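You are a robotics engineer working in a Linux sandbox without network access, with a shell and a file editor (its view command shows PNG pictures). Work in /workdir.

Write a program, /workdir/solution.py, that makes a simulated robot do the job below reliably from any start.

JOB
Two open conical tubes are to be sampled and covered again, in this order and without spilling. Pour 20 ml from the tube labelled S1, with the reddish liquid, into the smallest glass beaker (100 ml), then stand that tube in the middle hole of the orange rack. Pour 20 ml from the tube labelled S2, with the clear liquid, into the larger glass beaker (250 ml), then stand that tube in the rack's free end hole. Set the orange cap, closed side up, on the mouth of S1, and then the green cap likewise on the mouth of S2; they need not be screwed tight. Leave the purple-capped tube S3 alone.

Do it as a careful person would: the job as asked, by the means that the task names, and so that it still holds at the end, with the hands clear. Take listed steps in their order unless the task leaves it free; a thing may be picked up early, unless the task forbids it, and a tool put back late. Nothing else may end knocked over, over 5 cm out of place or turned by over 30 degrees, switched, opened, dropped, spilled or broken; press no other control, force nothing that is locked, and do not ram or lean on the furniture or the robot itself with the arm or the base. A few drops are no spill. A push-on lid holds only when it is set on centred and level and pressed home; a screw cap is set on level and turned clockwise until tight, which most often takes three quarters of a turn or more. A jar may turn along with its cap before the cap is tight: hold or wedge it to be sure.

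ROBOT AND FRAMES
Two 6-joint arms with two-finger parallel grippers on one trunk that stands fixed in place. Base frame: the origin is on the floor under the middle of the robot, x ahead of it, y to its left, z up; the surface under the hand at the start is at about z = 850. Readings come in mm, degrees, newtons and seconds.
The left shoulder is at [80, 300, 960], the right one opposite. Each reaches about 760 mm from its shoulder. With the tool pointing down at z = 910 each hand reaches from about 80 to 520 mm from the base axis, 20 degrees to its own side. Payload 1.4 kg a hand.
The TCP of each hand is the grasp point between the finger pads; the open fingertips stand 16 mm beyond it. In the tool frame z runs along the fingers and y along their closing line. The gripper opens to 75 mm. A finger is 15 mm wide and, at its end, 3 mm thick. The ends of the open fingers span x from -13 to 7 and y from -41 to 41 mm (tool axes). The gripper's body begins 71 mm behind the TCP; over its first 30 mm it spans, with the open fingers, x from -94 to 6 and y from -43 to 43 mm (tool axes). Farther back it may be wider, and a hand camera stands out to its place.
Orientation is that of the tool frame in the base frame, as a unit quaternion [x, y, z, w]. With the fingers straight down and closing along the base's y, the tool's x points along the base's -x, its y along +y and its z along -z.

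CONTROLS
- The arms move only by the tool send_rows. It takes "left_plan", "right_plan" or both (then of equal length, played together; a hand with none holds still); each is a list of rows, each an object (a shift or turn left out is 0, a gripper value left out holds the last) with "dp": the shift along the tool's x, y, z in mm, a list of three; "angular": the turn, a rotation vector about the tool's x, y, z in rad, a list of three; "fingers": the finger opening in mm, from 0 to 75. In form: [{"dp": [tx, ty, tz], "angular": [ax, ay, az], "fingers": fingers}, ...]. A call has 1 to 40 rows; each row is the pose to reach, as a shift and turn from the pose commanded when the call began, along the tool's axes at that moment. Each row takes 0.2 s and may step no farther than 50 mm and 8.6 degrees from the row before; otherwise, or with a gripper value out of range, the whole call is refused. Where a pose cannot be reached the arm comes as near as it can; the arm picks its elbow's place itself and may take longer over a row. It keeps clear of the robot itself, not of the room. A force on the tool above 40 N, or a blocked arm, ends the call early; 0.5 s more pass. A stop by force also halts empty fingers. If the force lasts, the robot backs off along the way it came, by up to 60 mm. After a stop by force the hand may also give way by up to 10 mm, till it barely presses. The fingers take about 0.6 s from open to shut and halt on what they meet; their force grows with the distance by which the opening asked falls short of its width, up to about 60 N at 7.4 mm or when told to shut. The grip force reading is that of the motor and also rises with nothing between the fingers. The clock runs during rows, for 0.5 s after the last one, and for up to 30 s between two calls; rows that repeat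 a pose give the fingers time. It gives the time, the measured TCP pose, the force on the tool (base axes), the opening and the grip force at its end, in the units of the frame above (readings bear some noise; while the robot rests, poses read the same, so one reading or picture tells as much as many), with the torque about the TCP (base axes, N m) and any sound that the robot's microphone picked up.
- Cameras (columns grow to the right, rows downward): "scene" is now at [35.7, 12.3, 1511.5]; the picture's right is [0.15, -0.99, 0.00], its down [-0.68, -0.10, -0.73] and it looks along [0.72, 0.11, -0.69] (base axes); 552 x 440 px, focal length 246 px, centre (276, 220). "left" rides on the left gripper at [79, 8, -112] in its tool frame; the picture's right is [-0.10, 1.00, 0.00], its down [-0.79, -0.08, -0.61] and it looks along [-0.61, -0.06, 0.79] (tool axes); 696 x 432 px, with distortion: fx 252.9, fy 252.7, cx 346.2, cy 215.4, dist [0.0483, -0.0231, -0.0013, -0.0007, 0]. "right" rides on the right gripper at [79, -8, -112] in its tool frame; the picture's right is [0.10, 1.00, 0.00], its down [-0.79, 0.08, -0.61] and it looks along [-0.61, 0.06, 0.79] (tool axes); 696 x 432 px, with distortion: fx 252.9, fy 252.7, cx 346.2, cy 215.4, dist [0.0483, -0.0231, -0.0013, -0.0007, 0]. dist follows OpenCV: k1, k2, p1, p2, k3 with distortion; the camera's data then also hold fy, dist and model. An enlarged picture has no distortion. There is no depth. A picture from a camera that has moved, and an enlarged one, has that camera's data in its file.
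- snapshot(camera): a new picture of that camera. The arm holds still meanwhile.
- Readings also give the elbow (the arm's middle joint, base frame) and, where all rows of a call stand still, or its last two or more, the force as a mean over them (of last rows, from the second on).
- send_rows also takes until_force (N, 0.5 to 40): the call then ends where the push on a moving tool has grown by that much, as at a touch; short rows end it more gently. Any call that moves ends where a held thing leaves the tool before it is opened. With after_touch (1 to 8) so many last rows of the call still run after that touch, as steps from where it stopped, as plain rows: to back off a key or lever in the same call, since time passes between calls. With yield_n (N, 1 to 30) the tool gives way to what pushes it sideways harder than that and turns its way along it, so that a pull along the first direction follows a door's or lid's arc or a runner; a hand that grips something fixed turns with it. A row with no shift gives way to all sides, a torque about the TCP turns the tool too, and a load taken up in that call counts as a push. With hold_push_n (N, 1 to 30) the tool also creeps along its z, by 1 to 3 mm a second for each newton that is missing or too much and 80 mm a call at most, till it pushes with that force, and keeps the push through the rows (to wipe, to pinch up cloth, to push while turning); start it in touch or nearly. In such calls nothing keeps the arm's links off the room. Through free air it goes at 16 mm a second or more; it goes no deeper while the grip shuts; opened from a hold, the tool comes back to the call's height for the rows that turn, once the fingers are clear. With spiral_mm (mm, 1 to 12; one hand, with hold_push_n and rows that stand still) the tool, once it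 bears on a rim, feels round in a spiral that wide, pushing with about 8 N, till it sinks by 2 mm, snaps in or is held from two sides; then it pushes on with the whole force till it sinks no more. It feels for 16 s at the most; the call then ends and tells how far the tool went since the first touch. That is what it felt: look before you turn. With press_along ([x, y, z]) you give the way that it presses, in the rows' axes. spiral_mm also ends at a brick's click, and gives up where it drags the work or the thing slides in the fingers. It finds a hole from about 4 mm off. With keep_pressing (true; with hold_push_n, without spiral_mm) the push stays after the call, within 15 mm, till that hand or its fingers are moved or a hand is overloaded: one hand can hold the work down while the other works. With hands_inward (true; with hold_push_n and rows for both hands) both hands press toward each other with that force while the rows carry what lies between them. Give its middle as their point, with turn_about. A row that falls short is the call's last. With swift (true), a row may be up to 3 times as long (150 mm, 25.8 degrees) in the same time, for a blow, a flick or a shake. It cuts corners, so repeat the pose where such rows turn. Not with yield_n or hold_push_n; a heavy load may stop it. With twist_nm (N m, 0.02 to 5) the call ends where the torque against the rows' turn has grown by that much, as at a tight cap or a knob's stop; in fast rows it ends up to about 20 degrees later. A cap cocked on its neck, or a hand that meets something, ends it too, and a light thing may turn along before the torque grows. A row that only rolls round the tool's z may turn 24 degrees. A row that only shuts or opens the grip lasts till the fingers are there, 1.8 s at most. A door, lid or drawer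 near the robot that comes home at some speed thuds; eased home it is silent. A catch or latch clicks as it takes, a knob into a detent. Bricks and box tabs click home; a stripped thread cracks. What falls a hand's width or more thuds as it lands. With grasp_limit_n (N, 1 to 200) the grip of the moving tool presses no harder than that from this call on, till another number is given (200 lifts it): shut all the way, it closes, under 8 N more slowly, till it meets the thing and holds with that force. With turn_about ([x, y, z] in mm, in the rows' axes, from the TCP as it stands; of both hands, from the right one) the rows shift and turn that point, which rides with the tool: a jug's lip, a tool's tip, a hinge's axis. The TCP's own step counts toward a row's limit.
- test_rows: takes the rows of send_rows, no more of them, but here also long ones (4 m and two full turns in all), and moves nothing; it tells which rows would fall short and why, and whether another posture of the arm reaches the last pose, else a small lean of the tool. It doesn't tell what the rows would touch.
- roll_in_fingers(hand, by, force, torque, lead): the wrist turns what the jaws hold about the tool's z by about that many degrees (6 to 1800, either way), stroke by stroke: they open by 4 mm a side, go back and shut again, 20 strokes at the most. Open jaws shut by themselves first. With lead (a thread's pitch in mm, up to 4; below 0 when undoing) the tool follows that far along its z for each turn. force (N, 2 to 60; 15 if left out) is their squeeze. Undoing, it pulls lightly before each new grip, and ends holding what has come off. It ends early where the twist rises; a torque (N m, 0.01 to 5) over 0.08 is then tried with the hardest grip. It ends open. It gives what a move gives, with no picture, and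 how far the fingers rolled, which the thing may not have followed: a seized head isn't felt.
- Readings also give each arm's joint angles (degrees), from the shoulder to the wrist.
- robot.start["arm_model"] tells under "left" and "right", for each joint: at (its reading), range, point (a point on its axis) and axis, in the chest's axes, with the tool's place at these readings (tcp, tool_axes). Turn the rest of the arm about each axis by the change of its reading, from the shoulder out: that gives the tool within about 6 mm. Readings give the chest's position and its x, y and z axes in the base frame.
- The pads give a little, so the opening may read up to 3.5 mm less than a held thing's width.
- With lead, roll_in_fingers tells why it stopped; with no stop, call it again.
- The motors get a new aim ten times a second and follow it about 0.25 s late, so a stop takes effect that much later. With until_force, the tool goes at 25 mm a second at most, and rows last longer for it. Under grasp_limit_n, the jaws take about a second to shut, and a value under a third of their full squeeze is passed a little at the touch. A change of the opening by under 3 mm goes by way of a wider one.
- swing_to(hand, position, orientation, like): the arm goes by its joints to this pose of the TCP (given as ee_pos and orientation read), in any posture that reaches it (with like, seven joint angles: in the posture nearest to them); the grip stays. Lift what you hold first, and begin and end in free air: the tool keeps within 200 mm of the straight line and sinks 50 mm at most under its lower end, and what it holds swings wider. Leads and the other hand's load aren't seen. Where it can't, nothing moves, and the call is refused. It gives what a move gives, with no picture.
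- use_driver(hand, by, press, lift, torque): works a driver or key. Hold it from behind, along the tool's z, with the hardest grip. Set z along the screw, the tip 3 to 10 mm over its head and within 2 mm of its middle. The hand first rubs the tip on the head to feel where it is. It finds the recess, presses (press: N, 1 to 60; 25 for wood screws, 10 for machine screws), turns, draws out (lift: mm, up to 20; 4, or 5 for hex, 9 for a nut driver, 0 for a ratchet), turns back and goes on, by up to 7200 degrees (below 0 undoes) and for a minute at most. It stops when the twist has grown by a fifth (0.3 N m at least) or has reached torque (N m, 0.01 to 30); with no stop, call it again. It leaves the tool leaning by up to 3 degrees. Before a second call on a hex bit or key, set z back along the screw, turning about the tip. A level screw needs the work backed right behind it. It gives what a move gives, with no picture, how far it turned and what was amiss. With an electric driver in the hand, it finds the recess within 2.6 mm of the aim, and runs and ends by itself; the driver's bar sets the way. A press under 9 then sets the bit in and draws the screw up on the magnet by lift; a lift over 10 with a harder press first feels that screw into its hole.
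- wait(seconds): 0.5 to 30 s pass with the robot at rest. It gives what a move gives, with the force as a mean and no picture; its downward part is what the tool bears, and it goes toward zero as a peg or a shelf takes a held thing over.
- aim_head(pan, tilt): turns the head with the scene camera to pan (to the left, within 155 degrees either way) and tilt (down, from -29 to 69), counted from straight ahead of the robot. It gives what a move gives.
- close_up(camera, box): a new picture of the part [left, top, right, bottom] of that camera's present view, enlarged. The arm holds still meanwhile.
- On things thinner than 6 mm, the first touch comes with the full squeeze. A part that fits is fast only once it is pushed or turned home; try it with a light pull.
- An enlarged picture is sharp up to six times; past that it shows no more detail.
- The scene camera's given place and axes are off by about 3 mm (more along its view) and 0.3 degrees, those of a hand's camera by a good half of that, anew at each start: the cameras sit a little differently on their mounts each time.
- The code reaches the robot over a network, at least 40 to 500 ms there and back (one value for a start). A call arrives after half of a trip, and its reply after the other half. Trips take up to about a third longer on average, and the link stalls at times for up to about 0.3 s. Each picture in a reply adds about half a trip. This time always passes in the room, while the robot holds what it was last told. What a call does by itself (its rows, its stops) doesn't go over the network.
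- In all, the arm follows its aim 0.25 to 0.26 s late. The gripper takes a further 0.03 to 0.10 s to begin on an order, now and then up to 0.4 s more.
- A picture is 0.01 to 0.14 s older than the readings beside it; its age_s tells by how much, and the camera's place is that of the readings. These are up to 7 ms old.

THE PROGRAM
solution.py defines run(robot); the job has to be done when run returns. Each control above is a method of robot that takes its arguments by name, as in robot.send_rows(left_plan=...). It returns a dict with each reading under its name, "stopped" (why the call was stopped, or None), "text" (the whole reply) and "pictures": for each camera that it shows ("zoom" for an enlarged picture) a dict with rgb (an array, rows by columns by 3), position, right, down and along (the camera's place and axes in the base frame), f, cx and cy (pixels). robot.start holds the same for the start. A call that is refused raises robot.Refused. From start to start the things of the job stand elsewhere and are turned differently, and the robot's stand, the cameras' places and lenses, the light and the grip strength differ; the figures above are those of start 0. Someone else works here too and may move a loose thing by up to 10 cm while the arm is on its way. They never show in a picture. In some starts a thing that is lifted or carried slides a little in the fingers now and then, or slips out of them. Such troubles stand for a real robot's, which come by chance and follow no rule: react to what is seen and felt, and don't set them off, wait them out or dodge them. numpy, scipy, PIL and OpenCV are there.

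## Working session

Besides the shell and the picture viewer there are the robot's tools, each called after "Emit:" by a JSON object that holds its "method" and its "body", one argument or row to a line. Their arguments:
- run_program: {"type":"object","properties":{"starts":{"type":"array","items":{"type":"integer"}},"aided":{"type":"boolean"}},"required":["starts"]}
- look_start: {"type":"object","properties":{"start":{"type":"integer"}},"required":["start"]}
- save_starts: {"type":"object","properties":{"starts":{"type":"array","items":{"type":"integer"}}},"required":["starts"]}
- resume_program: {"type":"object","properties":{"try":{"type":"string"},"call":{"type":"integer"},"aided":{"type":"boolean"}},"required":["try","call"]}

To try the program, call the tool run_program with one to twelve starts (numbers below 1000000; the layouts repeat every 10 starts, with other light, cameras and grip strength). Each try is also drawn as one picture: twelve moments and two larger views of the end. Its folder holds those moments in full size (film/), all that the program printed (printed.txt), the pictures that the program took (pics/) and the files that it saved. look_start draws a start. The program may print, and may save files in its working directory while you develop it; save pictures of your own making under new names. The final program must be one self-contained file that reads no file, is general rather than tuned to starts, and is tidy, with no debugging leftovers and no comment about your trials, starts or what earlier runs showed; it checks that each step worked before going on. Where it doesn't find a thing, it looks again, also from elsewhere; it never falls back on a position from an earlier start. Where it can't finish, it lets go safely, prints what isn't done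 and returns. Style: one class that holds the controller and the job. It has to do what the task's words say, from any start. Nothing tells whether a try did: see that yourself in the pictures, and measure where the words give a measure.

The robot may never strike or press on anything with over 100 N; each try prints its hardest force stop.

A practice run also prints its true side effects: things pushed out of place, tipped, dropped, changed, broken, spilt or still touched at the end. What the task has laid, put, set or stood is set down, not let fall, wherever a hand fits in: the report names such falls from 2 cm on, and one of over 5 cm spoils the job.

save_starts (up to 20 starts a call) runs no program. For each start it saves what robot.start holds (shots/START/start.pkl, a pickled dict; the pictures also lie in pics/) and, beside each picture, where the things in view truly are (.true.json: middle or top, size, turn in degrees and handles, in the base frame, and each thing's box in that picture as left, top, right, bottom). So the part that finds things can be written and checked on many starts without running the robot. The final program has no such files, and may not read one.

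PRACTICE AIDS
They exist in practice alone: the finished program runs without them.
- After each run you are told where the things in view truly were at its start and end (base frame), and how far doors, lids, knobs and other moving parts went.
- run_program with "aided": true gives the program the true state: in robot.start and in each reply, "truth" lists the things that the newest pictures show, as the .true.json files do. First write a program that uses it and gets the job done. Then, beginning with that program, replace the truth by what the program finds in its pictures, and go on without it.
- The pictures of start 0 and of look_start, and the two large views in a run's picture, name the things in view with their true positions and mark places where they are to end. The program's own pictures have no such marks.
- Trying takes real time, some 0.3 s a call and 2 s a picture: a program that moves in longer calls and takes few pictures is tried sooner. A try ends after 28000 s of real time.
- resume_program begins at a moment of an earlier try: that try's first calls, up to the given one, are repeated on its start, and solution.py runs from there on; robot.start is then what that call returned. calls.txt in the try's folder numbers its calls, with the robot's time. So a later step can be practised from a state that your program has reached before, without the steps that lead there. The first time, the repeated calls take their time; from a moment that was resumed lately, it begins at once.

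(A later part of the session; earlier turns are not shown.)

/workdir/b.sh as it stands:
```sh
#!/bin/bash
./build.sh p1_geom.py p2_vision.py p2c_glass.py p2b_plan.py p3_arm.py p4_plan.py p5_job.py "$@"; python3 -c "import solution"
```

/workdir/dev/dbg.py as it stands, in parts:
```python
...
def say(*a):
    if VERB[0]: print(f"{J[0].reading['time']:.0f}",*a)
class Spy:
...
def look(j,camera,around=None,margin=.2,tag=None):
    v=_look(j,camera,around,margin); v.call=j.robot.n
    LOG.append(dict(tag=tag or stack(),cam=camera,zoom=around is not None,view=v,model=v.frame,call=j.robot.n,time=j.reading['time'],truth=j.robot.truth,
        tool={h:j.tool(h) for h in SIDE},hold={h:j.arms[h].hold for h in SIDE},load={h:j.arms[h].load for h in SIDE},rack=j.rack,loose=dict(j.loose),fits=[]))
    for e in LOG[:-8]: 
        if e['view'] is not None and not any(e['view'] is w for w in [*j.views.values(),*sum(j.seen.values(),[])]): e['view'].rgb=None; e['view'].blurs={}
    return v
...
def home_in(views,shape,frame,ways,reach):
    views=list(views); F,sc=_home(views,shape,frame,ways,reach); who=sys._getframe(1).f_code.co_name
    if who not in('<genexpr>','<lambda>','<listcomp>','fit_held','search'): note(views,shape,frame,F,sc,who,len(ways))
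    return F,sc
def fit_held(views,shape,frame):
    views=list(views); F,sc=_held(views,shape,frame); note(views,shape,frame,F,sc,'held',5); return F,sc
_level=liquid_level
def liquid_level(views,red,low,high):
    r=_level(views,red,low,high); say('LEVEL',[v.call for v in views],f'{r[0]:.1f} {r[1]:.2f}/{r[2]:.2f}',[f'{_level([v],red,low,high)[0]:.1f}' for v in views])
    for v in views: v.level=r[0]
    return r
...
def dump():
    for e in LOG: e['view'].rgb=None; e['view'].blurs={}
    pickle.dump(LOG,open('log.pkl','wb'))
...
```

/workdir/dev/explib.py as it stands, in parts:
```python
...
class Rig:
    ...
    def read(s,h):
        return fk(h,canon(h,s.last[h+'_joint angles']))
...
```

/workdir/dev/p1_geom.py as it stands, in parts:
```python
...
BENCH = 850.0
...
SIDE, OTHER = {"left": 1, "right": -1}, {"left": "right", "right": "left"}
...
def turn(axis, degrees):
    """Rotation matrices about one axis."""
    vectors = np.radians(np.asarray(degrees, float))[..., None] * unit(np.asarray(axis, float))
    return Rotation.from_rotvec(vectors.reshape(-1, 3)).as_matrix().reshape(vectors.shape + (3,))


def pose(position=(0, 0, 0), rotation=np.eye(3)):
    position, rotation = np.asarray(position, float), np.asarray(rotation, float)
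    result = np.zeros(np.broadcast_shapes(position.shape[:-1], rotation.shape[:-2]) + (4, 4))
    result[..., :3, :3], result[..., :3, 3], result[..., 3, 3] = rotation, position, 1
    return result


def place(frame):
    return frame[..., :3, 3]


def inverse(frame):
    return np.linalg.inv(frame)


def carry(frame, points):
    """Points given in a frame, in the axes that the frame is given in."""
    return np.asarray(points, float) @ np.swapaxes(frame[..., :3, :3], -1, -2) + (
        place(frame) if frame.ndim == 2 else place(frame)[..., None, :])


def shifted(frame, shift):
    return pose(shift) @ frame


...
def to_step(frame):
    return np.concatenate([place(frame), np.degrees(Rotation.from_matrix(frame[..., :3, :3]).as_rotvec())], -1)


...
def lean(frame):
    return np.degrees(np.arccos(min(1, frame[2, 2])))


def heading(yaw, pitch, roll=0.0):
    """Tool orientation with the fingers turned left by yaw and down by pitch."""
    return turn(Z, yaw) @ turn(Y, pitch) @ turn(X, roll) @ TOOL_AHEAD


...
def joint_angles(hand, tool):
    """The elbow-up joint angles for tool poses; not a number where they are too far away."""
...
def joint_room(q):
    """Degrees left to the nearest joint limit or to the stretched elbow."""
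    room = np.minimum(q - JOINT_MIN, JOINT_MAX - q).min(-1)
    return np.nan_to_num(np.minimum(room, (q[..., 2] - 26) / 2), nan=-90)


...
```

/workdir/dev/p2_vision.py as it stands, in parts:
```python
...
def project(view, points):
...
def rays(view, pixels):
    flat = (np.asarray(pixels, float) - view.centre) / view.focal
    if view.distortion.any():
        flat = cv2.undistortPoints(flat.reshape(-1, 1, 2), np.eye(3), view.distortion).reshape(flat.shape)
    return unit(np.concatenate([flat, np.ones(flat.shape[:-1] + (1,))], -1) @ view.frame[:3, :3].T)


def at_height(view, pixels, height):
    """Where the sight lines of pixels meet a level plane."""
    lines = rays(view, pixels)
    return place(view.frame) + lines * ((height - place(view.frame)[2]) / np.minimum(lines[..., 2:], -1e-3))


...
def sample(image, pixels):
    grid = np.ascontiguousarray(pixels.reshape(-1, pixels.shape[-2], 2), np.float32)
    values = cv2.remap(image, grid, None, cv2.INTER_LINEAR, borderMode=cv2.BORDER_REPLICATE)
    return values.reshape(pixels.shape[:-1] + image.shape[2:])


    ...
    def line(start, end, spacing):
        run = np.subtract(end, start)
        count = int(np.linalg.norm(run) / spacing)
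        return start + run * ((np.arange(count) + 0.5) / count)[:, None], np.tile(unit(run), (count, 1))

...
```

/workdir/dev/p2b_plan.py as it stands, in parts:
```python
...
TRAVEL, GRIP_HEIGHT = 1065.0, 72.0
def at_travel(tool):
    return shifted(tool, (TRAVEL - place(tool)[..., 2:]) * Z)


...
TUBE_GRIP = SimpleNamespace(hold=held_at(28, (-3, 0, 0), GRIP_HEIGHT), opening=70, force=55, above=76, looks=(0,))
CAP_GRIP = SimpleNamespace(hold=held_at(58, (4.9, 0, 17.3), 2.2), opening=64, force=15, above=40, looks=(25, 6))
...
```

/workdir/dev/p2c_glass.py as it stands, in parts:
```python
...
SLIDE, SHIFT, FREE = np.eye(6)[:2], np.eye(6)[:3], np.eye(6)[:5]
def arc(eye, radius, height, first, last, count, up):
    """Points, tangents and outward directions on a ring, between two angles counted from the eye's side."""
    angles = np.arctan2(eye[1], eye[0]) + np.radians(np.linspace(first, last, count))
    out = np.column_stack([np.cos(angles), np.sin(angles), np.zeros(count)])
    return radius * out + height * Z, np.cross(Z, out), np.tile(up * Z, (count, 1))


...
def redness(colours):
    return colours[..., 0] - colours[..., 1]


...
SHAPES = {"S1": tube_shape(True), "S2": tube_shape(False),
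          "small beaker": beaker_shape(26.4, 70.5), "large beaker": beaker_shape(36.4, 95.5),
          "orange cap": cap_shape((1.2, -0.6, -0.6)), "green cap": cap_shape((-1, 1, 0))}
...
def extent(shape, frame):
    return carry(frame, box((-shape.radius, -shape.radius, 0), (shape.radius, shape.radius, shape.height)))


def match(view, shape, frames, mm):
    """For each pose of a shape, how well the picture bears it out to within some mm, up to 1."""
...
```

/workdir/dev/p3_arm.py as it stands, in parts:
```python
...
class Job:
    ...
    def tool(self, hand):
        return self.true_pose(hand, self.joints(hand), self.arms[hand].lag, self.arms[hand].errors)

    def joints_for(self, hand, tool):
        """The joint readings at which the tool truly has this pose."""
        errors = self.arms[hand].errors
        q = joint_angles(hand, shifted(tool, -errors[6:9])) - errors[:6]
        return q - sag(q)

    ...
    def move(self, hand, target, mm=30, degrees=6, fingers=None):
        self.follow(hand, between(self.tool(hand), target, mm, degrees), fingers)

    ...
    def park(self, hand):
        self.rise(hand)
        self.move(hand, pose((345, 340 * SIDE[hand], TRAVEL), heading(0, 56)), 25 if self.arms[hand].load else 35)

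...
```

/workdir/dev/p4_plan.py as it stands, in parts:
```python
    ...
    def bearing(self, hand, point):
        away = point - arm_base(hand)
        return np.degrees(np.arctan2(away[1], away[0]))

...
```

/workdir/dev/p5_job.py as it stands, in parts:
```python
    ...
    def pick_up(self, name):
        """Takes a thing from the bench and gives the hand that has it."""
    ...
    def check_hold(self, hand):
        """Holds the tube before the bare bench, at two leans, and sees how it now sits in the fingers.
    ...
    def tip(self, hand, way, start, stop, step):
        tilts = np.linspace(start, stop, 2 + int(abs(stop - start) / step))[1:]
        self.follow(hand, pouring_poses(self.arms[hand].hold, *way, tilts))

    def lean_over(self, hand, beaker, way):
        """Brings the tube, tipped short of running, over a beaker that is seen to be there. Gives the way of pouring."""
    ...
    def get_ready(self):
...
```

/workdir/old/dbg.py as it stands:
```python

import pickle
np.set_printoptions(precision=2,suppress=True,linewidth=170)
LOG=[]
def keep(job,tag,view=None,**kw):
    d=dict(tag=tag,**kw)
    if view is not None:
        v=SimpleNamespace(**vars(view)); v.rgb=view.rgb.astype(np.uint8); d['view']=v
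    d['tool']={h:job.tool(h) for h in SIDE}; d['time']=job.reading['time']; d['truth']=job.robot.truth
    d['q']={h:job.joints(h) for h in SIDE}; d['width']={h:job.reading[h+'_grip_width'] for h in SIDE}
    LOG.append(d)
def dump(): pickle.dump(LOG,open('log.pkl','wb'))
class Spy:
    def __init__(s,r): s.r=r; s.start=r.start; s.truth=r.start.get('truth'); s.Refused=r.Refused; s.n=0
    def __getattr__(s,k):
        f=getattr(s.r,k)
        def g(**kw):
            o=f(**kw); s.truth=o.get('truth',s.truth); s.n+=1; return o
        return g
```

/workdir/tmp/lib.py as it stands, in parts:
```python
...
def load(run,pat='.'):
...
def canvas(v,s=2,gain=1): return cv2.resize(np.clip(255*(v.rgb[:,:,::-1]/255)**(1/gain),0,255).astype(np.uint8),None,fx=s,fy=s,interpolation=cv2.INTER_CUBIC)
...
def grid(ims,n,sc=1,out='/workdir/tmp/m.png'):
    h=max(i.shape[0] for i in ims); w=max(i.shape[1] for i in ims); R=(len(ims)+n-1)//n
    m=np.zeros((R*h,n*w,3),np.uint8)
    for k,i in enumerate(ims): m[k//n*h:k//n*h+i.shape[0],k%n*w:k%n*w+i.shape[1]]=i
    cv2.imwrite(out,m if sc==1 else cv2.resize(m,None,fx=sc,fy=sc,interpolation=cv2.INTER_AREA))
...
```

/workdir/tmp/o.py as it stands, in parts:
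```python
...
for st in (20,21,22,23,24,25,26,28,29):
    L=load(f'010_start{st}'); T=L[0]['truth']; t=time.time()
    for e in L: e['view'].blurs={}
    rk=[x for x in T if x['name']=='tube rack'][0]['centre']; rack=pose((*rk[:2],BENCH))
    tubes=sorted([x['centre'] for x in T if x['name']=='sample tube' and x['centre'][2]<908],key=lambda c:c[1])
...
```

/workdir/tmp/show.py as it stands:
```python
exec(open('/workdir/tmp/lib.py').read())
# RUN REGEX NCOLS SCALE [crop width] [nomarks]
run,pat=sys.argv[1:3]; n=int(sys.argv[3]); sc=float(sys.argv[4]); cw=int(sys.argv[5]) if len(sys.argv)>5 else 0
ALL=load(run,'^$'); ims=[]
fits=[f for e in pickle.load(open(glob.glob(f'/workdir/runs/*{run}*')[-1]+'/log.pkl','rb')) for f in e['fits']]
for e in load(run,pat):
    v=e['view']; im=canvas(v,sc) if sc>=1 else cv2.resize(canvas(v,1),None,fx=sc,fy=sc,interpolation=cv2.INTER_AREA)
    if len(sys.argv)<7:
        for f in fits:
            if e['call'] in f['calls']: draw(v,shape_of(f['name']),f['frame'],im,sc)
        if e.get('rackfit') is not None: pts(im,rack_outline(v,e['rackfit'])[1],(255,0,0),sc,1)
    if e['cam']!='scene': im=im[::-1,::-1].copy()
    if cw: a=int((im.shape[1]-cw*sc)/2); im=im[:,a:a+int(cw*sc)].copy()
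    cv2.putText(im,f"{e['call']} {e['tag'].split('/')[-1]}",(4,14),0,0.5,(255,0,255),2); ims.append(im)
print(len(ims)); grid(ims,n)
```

View /workdir/tmp/m.png

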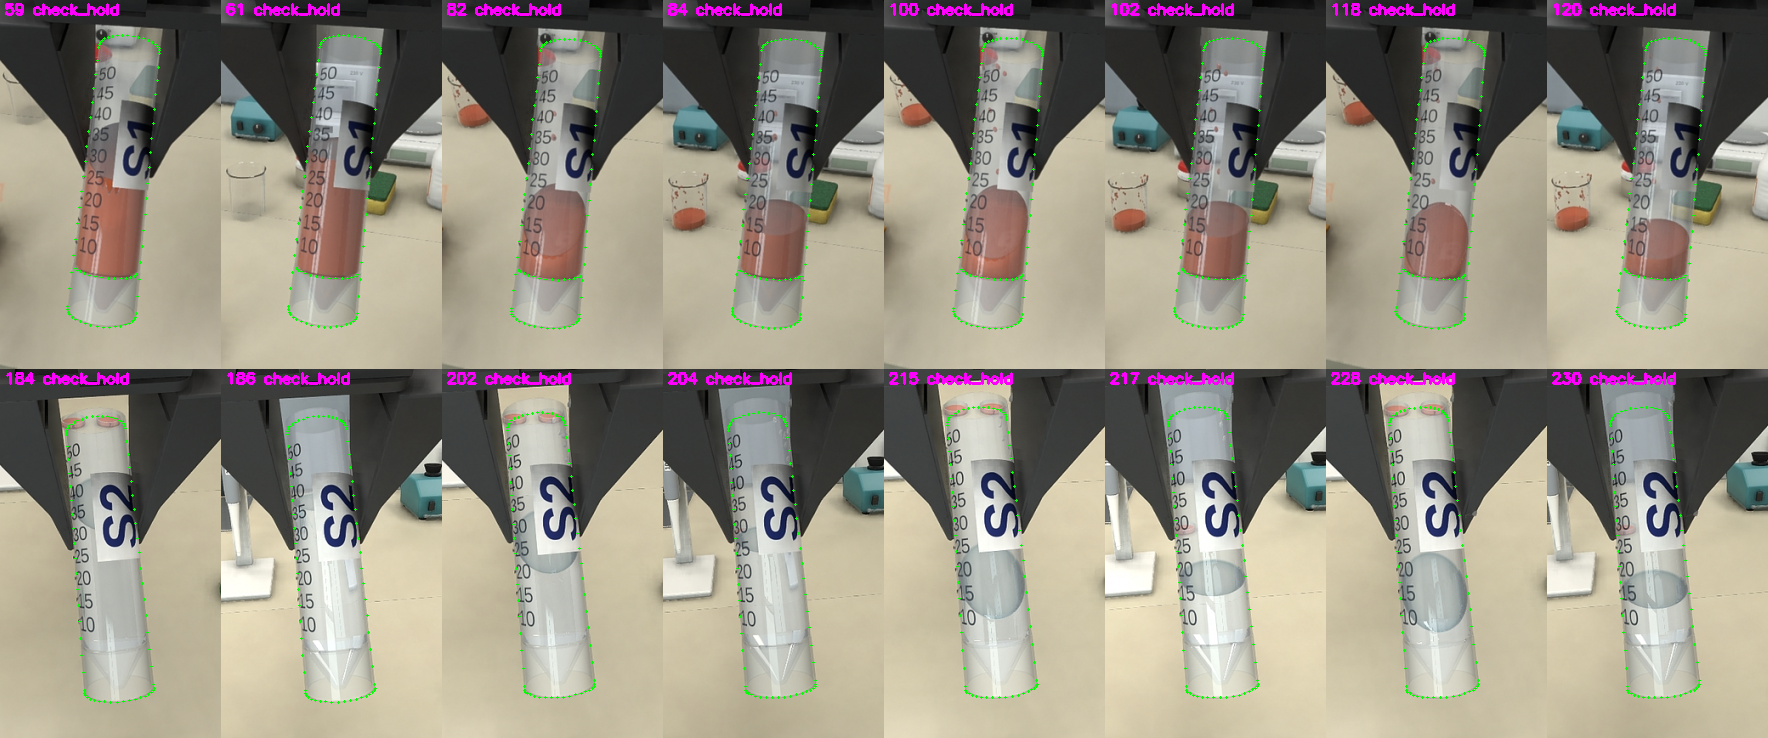

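```bash
cd /workdir && python3 tmp/show.py 016_start35 "right z .*'S1'" 6 0.6 500; cat > tmp/t.py <<'E'
exec(open('/workdir/tmp/lib.py').read())
for e in load('016_start35',r"right z .*'S1'"):
    v=e['view']; sh=SHAPES['S1']; G=e['tool']['right']@TUBE_GRIP.hold; F,sc=fit_held([v],sh,G); D=inverse(G)@F
    print(e['call'],round(e['time']),e['tag'][-14:],round(sc,2),carry(D,72*Z)-72*Z,to_step(D)[3:5],[(t['centre'],t['tilt']) for t in e['truth'] if t['name']=='sample tube' and t['centre'][2]>915])
for y in (-50,0,50,134):
  for x in (380,430):
    o=[]
    for off in (20,0,-20,-40):
        p=np.array([x,y,967.]); b=np.degrees(np.arctan2(y-300,x-60)); T=pose(p,turn(Z,b+off))@inverse(CAP_GRIP.hold)
        o.append([round(float(joint_room(joint_angles('left',shifted(T,r*Z))))) for r in (0,40,85)])
    print(x,y,o,joint_angles('left',shifted(T,85*Z)))
E
python3 tmp/t.py; sed -n 60,90p runs/016_start35/calls.txt | tr '\n' ';'
```

```text
6
59 93 old/check_hold 0.71 [-1.47  0.67 -0.05] [ 0.43 -0.27] [([393.0, -284.0, 1021.0], 47)]
61 96 old/check_hold 0.67 [-1.14  1.01 -0.21] [ 0.2  -0.63] [([396.0, -283.0, 1052.0], 26)]
74 119 lean_over/spot 0.4 [-0.83  0.43 -0.09] [ 0.59 -0.37] [([679.0, -146.0, 955.0], 55)]
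78 130 tipped 0.57 [10.03  0.64  0.93] [0.29 2.  ] [([686.0, -142.0, 958.0], 80)]
82 142 old/check_hold 0.64 [-4.34  0.56  8.13] [ 0.09 -4.39] [([399.0, -284.0, 1028.0], 45)]
84 145 old/check_hold 0.65 [-4.15  0.79  8.31] [-0.12 -3.16] [([401.0, -282.0, 1063.0], 24)]
380 -50 [[24, 18, 9], [25, 20, 11], [24, 18, 9], [20, 14, -1]] [-42.81  43.39  23.43  89.25 111.91  40.06]
430 -50 [[17, 10, -90], [19, 12, -90], [17, 10, -90], [12, 0, -90]] [-39.01    nan    nan    nan 111.76  39.71]
380 0 [[30, 25, 17], [31, 26, 19], [30, 25, 17], [27, 21, 10]] [-37.97  27.    51.33  77.9  112.08  40.48]
430 0 [[24, 18, 8], [25, 19, 10], [24, 18, 8], [20, 13, -4]] [-34.3   46.41  17.57  92.09 111.9   40.03]
380 50 [[35, 30, 23], [35, 31, 24], [35, 30, 23], [32, 25, 14]] [-32.36  17.8   64.51  74.09 112.26  40.93]
430 50 [[29, 24, 16], [30, 25, 17], [29, 24, 16], [26, 20, 9]] [-28.97  29.63  47.26  79.31 112.04  40.38]
380 134 [[40, 35, 24], [41, 36, 27], [40, 35, 24], [36, 27, 16]] [-20.97   6.93  77.93  71.84 112.58  41.73]
430 134 [[35, 30, 23], [36, 31, 24], [35, 30, 23], [32, 26, 14]] [-18.51  17.66  64.7   74.05 112.27  40.94]
60 95.6 s send_rows;61 95.8 s close_up;62 100.7 s send_rows;63 102.0 s send_rows;64 102.2 s close_up;65 104.1 s send_rows;66 107.8 s send_rows;67 108.0 s close_up;68 108.3 s close_up;69 108.6 s close_up;70 108.8 s close_up;71 109.8 s close_up;72 114.9 s send_rows;73 118.8 s send_rows;74 119.0 s close_up;75 121.8 s send_rows;76 127.7 s send_rows;77 130.4 s wait;78 130.5 s close_up;79 135.7 s send_rows;80 140.0 s send_rows;81 142.2 s send_rows;82 142.4 s close_up;83 144.6 s send_rows;84 144.8 s close_up;85 149.7 s send_rows;86 151.0 s send_rows;87 151.2 s close_up;88 153.2 s send_rows;89 156.8 s send_rows;90 161.2 s send_rows;
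```

View /workdir/tmp/m.png

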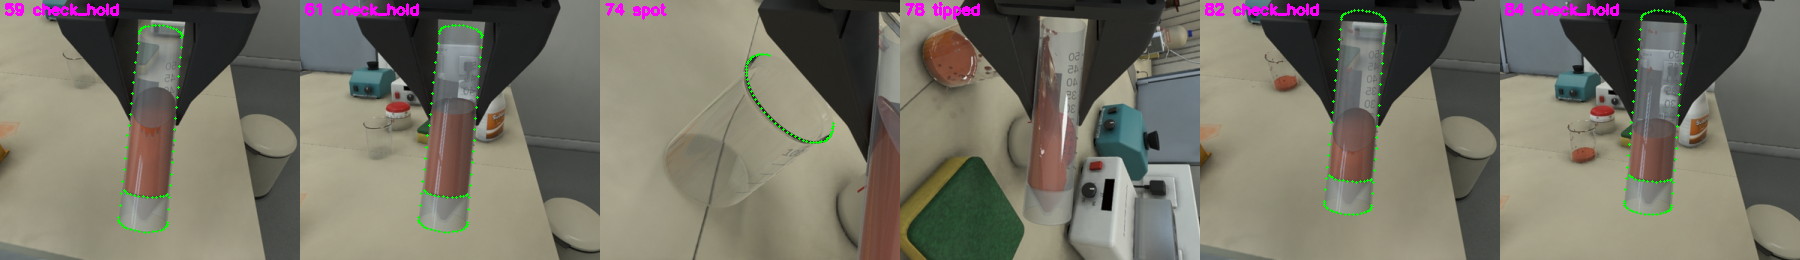

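```bash
cd /workdir && cat > tmp/t.py <<'E'
exec(open('/workdir/tmp/lib.py').read())
ims=[]
def mask(v):
    r=v.rgb; return ((r[...,0]>2.6*r[...,1])&(r[...,0]>2.3*r[...,2])&(r[...,0]>80)).astype(np.uint8)
A=[];B=[]
for e in load('016_start35',r"^(37|48|61|84) "):
    v=e['view']; n,l,st,c=cv2.connectedComponentsWithStats(cv2.morphologyEx(mask(v),cv2.MORPH_OPEN,np.ones((3,3))))
    if n<2: continue
    k=1+st[1:,4].argmax(); d=rays(v,c[k]); P=np.eye(3)-np.outer(d,d); A.append(P); B.append(P@place(v.frame)); print(e['call'],st[k],at_height(v,c[k],905))
print(np.linalg.lstsq(np.vstack(A),np.concatenate(B),rcond=None)[0])
for st in (25,23,24,21):
    L=load(f'010_start{st}'); v=L[0]['view']; rk=[x for x in L[0]['truth'] if x['name']=='tube rack'][0]['centre']; print(st,rk)
    g=np.mgrid[950:300:-1.,600:-500:-1.,BENCH:BENCH+1].transpose(1,2,3,0)[:,:,0]
    im=np.clip(sample(v.rgb,project(v,g))[...,::-1],0,255).astype(np.uint8).copy()
    for x in range(350,950,50): cv2.line(im,(0,950-x),(1100,950-x),(255,0,0) if x%100==0 else (255,200,0),1); cv2.putText(im,str(x),(2,948-x),0,.5,(0,0,255))
    for y in range(-400,600,100): cv2.line(im,(600-y,0),(600-y,650),(255,0,0),1); cv2.putText(im,str(y),(602-y,640),0,.5,(0,0,255))
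    ims.append(im)
grid(ims,2,.75)
E
python3 tmp/t.py
```

```text
37 [91  0 26  3 69] [751.58 -81.02 905.  ]
61 [416 246  38  17 461] [762.86 -88.41 905.  ]
84 [409 240  37  16 445] [762.72 -89.97 905.  ]
[765.21 -85.65 901.02]
25 [430.0, 50.0, 877.0]
23 [430.0, -50.0, 877.0]
24 [380.0, -50.0, 877.0]
21 [430.0, 0.0, 877.0]
```

View /workdir/tmp/m.png

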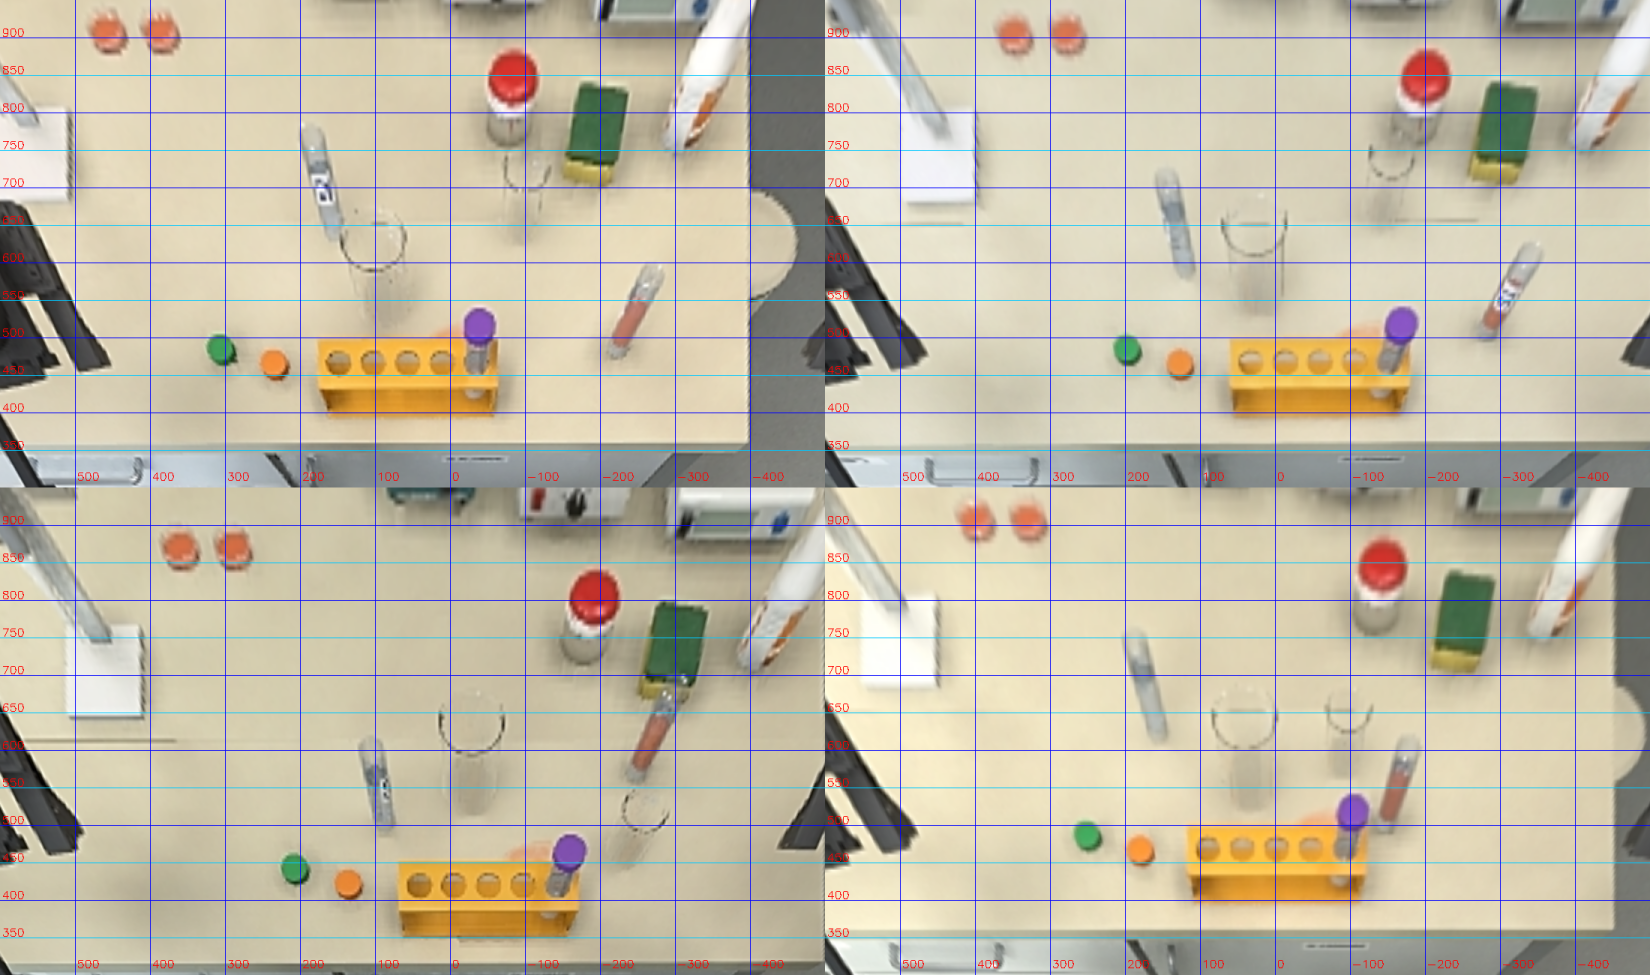

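```bash
cd /workdir
cat > dev/e10.py <<'E'
def scene_tube(j,h,tag):
    F=j.tool(h)@j.arms[h].hold; j.look('scene',extent(SHAPES[j.arms[h].load],F),.3,tag=tag); return F
def run(robot):
    j=J[0]=Job(Spy(robot))
    try:
        j.get_ready()
        if place(j.rack)[1]<-25:
            h=j.pick_up('S2'); a=j.arms[h]; j.check_hold(h); scene_tube(j,h,'side'); a.hold=hold=TUBE_GRIP.hold; way=None; last=72
            for n,t in enumerate((75,75.5,76,76.5,77,77,78,79,80.5,81,81.5,82,82,83.5,84,84.5,85)):
                a.hold=hold; way=j.lean_over(h,'large beaker',way)
                if n%4==0: scene_tube(j,h,'at56')
                j.tip(h,way,56,last-3,2); j.tip(h,way,last-3,t,.4); j.reading=j.robot.wait(seconds=2); F=scene_tube(j,h,'tipped'); last=t
                tr=off(SHAPES['S1'],F); j.tip(h,way,t,0,4)
                VERB[0]=False; v=j.check_hold(h); r=_level(v,False,20,85); VERB[0]=True
                say('SERIES',t,f'{lean(F):.2f}',tr[1],f'level {r[0]:.1f} {r[1]:.2f}'); VERB[0]=False
        else:
            h=j.pick_up('S1'); a=j.arms[h]; o=OTHER[h]; b='small beaker'; liquid_level(j.seen['S1'],True,54,100); j.check_hold(h); scene_tube(j,h,'side')
            way=j.lean_over(h,b,None); scene_tube(j,h,'at56'); p=place(j.loose[b]); yaw=j.bearing(o,p)
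            T=next(T for back in range(190,400,20) for T in [pose(p*[1,1,0]+1030*Z-turn(Z,yaw)@(back*X),heading(yaw,42))] if joint_room(j.joints_for(o,np.array([T,at_travel(T)]))).min()>3)
            j.move(o,at_travel(T)); j.move(o,T); j.tip(h,way,56,73,2); t=73
            for n in range(26):
                j.tip(h,way,t,t+.5,.4); t+=.5
                for w in (0,2.5):
                    if w: j.reading=j.robot.wait(seconds=w)
                    j.look(o,extent(SHAPES[b],j.loose[b]),.1,tag=f'depth {lean(j.tool(h)@a.hold):.2f}')
                if n%8==0: scene_tube(j,h,'tipped')
            j.tip(h,way,t,0,4); j.look(o,extent(SHAPES[b],j.loose[b]),.1,tag='depth 0'); j.park(o); liquid_level(j.check_hold(h),True,18,60)
    finally: dump()
E
./b.sh dbg.py e10.py
```

```text
(no output)
```

Emit:
{"method": "run_program", "body": {
  "starts": [30,37],
  "aided": true
}}

```text
start 30: the program ran to its end; ended at 655 s after 293 calls; force stops 0; side effects: sample is still touched; picture: runs/017_start30/film.png
truly, at the start (base frame, mm): sample tube middle [608.0, -211.0, 906.0], turned -131.0 degrees; beaker middle [658.0, -113.0, 886.0], turned 34.0 degrees; tube rack hole 3 top [430.0, -50.0, 854.0], turned -90.0 degrees; sample tube middle [548.0, 138.0, 906.0], turned -178.0 degrees; beaker middle [541.0, 11.0, 898.0], turned -131.0 degrees; tube rack hole 1 top [430.0, 34.0, 854.0], turned -90.0 degrees; tube cap middle [460.0, 130.0, 856.0], turned -90.0 degrees; tube cap middle [480.0, 200.0, 856.0], turned -90.0 degrees; sample tube middle [430.0, -134.0, 910.0], turned -90.0 degrees; tube cap middle [430.0, -134.0, 964.0], turned -90.0 degrees; tube rack middle [430.0, -50.0, 877.0], turned -90.0 degrees; tip drawer middle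 [575.0, 450.0, 716.0], slid to 0.0 (shut 0.0, open 380.0); sponge middle [750.0, -290.0, 866.0]; lab cleaner bottle trigger middle [743.0, -395.0, 1030.0], turned to -0.0 degrees (shut 0.0, open 20.0); pipette stand middle [740.0, 450.0, 959.0], turned -90.0 degrees; hand pipette middle [740.0, 450.0, 985.0], turned -90.0 degrees
truly, at the end (base frame, mm): sample tube middle [608.0, -211.0, 906.0], turned -131.0 degrees; beaker middle [658.0, -113.0, 886.0], turned 34.0 degrees; tube rack hole 3 top [430.0, -50.0, 854.0], turned -90.0 degrees; sample tube middle [397.0, 344.0, 1053.0], turned -157.0 degrees; beaker middle [541.0, 11.0, 898.0], turned -131.0 degrees; tube rack hole 1 top [430.0, 34.0, 854.0], turned -90.0 degrees; tube cap middle [460.0, 130.0, 856.0], turned -90.0 degrees; tube cap middle [480.0, 200.0, 856.0], turned -90.0 degrees; tube cap middle [430.0, -134.0, 964.0], turned -90.0 degrees; sample tube middle [430.0, -134.0, 910.0], turned -90.0 degrees; pipette plunger middle [740.0, 450.0, 1096.0], slid to -0.0 (shut 0.0, open 14.0); hand pipette middle [740.0, 450.0, 985.0], turned -90.0 degrees; tube rack middle [430.0, -50.0, 877.0], turned -90.0 degrees; pipette stand middle [740.0, 450.0, 959.0], turned -90.0 degrees; lab cleaner bottle trigger middle [743.0, -395.0, 1030.0], turned to -0.0 degrees (shut 0.0, open 20.0); tip drawer middle [575.0, 450.0, 716.0], slid to 0.0 (shut 0.0, open 380.0)
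truly, parts that move: tip drawer slides from 0 (shut) to 380 (open) mm: 0 at the start, 0 to 0 on the way, 0 at the end; lab cleaner bottle trigger turns from 0 (shut) to 20 (open) degrees: -0 at the start, -0 to -0 on the way, -0 at the end; dial turns from 0 (shut) to 355 (open) degrees: 0 at the start, 0 to 0 on the way, 0 at the end; pipette plunger slides from 0 (shut) to 14 (open) mm: -0 at the start, -0 to -0 on the way, -0 at the end; vortex speed dial turns from 0 (shut) to 120 (open) degrees: 0 at the start, 0 to 0 on the way, 0 at the end; vortex switch turns from 0 (shut) to 24 (open) degrees: -0 at the start, -0 to -0 on the way, -0 at the end; heater switch turns from 0 (shut) to 24 (open) degrees: -0 at the start, -0 to -0 on the way, -0 at the end
10 7 find_rack (185, 0.88) [ 5.9  0.6 -0.   0.   0.  -0.2]
36 calib left 6 [ 0.  -0.8  0.8  2.9 -1.2 -4.  16.1  1.7 -2.4  3.4  1.4 -3.1 -0.3 -0.  -0.1]
61 calib right 6 [-0.9 -0.5  0.2  1.6 -0.9 -1.5  5.8  7.2 -1.6  2.2 -0.8 -2.3 -0.3 -0.   0. ]
74 48 spot l S2 0.76 d [-2.2 -0.6 -0.6] err [ 1.2  2.7 -0.1] 0 
79 51 spot l S2 0.63 d [-0.2  0.9 -0.5] err [ 1.4  3.6 -0.6] 0 
90 take left S2 True 27.7 60.2
98 59 HOLD 0.64 [-0.4 -0.5 -0.7] [0.3 0.1] err [-2.3  1.3  0.1] 27 26.6
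98 pour plan 15 [543.8  13.2 983.5] -31 -56
111 70 spot l large beaker 0.48 d [-1.6  2.9] err [ 1.2  5.  -0.2] 0 
134 SERIES 75 74.75 75 level 68.3 0.25
166 SERIES 75.5 75.32 75 level 68.4 0.25
198 SERIES 76 75.87 75 level 67.6 0.29
229 SERIES 76.5 76.28 76 level 63.5 0.38
262 SERIES 77 76.50 76 level 63.4 0.38
294 SERIES 77 76.46 76 level 63.2 0.32
326 SERIES 78 77.89 77 level 58.9 0.33
358 SERIES 79 78.82 78 level 58.6 0.31
392 SERIES 80.5 79.96 79 level 53.2 0.46
424 SERIES 81 80.76 80 level 52.5 0.48
457 SERIES 81.5 81.36 81 level 45.6 0.62
489 SERIES 82 81.69 81 level 45.2 0.63
522 SERIES 82 81.62 81 level 45.2 0.63
555 SERIES 83.5 83.07 82 level 44.4 0.64
588 SERIES 84 83.50 83 level 38.5 0.71
621 SERIES 84.5 84.43 84 level 33.8 0.77
654 SERIES 85 84.94 84 level 33.5 0.77

start 37: the program ran to its end; ended at 279 s after 192 calls; force stops 0; side effects: sample is still touched; picture: runs/017_start37/film.png
truly, at the start (base frame, mm): sample tube middle [531.0, -212.0, 906.0], turned 173.0 degrees; beaker middle [589.0, -108.0, 886.0], turned -177.0 degrees; tube rack hole 3 top [430.0, 0.0, 854.0], turned -90.0 degrees; sample tube middle [541.0, 204.0, 906.0], turned -24.0 degrees; beaker middle [651.0, 91.0, 898.0], turned -77.0 degrees; tube rack hole 1 top [430.0, 84.0, 854.0], turned -90.0 degrees; tube cap middle [460.0, 180.0, 856.0], turned -90.0 degrees; tube cap middle [480.0, 250.0, 856.0], turned -90.0 degrees; sample tube middle [430.0, -84.0, 910.0], turned -90.0 degrees; tube cap middle [430.0, -84.0, 964.0], turned -90.0 degrees; tube rack middle [430.0, 0.0, 877.0], turned -90.0 degrees; tip drawer middle [575.0, 500.0, 716.0], slid to 0.0 (shut 0.0, open 380.0); sponge middle [750.0, -240.0, 866.0]; lab cleaner bottle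 trigger middle [743.0, -345.0, 1030.0], turned to -0.0 degrees (shut 0.0, open 20.0); lab cleaner bottle middle [770.0, -360.0, 962.0], turned -30.0 degrees; pipette stand middle [740.0, 500.0, 959.0], turned -90.0 degrees
truly, at the end (base frame, mm): sample tube middle [400.0, -285.0, 1058.0], turned 166.0 degrees; beaker middle [589.0, -108.0, 886.0], turned -177.0 degrees; tube rack hole 3 top [430.0, 0.0, 854.0], turned -90.0 degrees; sample tube middle [541.0, 204.0, 906.0], turned -24.0 degrees; beaker middle [651.0, 91.0, 898.0], turned -77.0 degrees; tube rack hole 1 top [430.0, 84.0, 854.0], turned -90.0 degrees; tube cap middle [460.0, 180.0, 856.0], turned -90.0 degrees; tube cap middle [480.0, 250.0, 856.0], turned -90.0 degrees; tube cap middle [430.0, -84.0, 964.0], turned -90.0 degrees; sample tube middle [430.0, -84.0, 910.0], turned -90.0 degrees; tube rack middle [430.0, 0.0, 877.0], turned -90.0 degrees; lab cleaner bottle trigger middle [743.0, -345.0, 1030.0], turned to -0.0 degrees (shut 0.0, open 20.0); sponge middle [750.0, -240.0, 866.0]; lab cleaner bottle middle [770.0, -360.0, 962.0], turned -30.0 degrees; pipette plunger middle [740.0, 500.0, 1096.0], slid to -0.0 (shut 0.0, open 14.0); hand pipette middle [740.0, 500.0, 985.0], turned -90.0 degrees
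truly, parts that move: tip drawer slides from 0 (shut) to 380 (open) mm: 0 at the start, 0 to 0 on the way, 0 at the end; lab cleaner bottle trigger turns from 0 (shut) to 20 (open) degrees: -0 at the start, -0 to -0 on the way, -0 at the end; dial turns from 0 (shut) to 355 (open) degrees: 0 at the start, 0 to 0 on the way, 0 at the end; pipette plunger slides from 0 (shut) to 14 (open) mm: -0 at the start, -0 to -0 on the way, -0 at the end
10 7 find_rack (173, 0.84) [ 4.2  0.1 -0.  -0.   0.   0.3]
37 calib left 6 [ 0.9 -0.5  0.1  1.   0.3  2.5 -1.7 -7.6 -2.2  2.3  0.5  0.7 -0.3 -0.1 -0.1]
63 calib right 6 [  0.5  -0.6  -0.   -2.3   2.3  -5.2 -12.7   6.1  -0.2   4.7  -1.6  -1.7  -0.2   0.1   0.1]
75 48 spot r S1 0.76 d [-2.7 -0.8  0.2] err [-3.3 -0.7  0.7] 0 
81 51 spot r S1 0.70 d [ 1.2  0.2 -0.4] err [-2.1 -0.4  0.3] 0 
93 take right S1 True 27.5 56.0
93 LEVEL [40, 48] 65.9 0.28/0.09 ['67.4', '66.0']
101 60 HOLD 0.70 [-1.7  0.6  2.4] [-0.1 -1.1] err [-3.9 -1.   0.1] 26 25.4
101 pour plan 15 [ 587.4 -107.6  958.5] 20 48
113 71 spot r small beaker 0.39 d [-1.4 -3.2] err [-2.9 -2.8 -0.8] 0 
278 190 HOLD 0.70 [-1.9  0.6  2.5] [ 0.1 -1.1] err [-4.4 -0.7 -0.6] 26 24.7
278 LEVEL [190, 192] 26.5 0.39/0.13 ['26.0', '26.6']
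```

```bash
cd /workdir
cat > tmp/t.py <<'E'
exec(open('/workdir/tmp/lib.py').read())
L=load('017_start37','depth'); sh=SHAPES['small beaker']
F,sc=home_in([L[-1]['view']],sh,L[-1]['loose']['small beaker'],SLIDE,12); print(place(F),sc,carry(inverse(F),place(L[0]['view'].frame)))
zs=np.arange(-2,25,.05); out=[]
for e in L:
    v=e['view']; v.frame=L[-1]['view'].frame
    o=SimpleNamespace(edges=lambda eye:arc(eye,22.3,0,125,235,40,1),contrast=lambda i,_,o:(redness(i)-redness(o))/.5)
    s=match(v,o,F@pose(zs[:,None]*Z),.25); w=np.maximum(s-.85*s.max(),0); out.append(f"{e['tag'][6:]}:{(w*zs).sum()/w.sum():.2f}({s.max():.1f})")
for k in range(0,len(out),6): print(' '.join(out[k:k+6]))
grid([canvas(L[k]['view'],1)[::-1,::-1][:,130:570] for k in (8,12,13,24,36,-1)],3,1)
E
python3 tmp/t.py
```

```text
[ 590.75 -106.01  850.  ] 0.24040902 [-257.45  204.29  193.31]
73.40:10.05(0.0) 73.33:4.05(0.1) 73.83:6.42(0.1) 73.82:1.28(0.1) 74.18:9.11(0.2) 74.19:8.57(0.1)
74.93:5.30(0.1) 74.96:7.12(0.1) 75.48:8.20(0.2) 75.48:0.34(0.2) 76.02:-1.81(0.1) 76.01:6.28(0.2)
76.38:9.47(0.1) 76.39:1.28(0.2) 77.03:7.58(0.2) 77.06:9.43(0.4) 77.27:8.68(0.3) 77.27:8.83(0.4)
77.71:8.86(0.5) 77.72:8.82(0.5) 78.44:9.12(0.3) 78.42:11.10(0.4) 78.80:10.87(0.4) 78.80:10.78(0.4)
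79.46:10.73(0.4) 79.47:10.63(0.5) 79.80:10.58(0.4) 79.80:11.31(0.5) 80.24:11.28(0.5) 80.23:11.18(0.5)
81.09:11.43(0.3) 81.09:12.37(0.5) 81.64:12.58(0.5) 81.65:12.48(0.5) 81.84:12.45(0.4) 81.85:12.43(0.4)
82.44:12.62(0.4) 82.45:12.63(0.4) 83.03:15.32(0.5) 83.02:14.35(0.4) 83.59:14.39(0.5) 83.59:14.55(0.5)
83.93:15.85(0.5) 83.93:14.45(0.4) 84.67:16.22(0.5) 84.67:15.27(0.4) 85.05:16.87(0.5) 85.06:15.47(0.4)
85.73:15.60(0.4) 85.73:15.85(0.5) 85.97:15.85(0.5) 85.96:15.98(0.5) 0:16.12(0.4)
```

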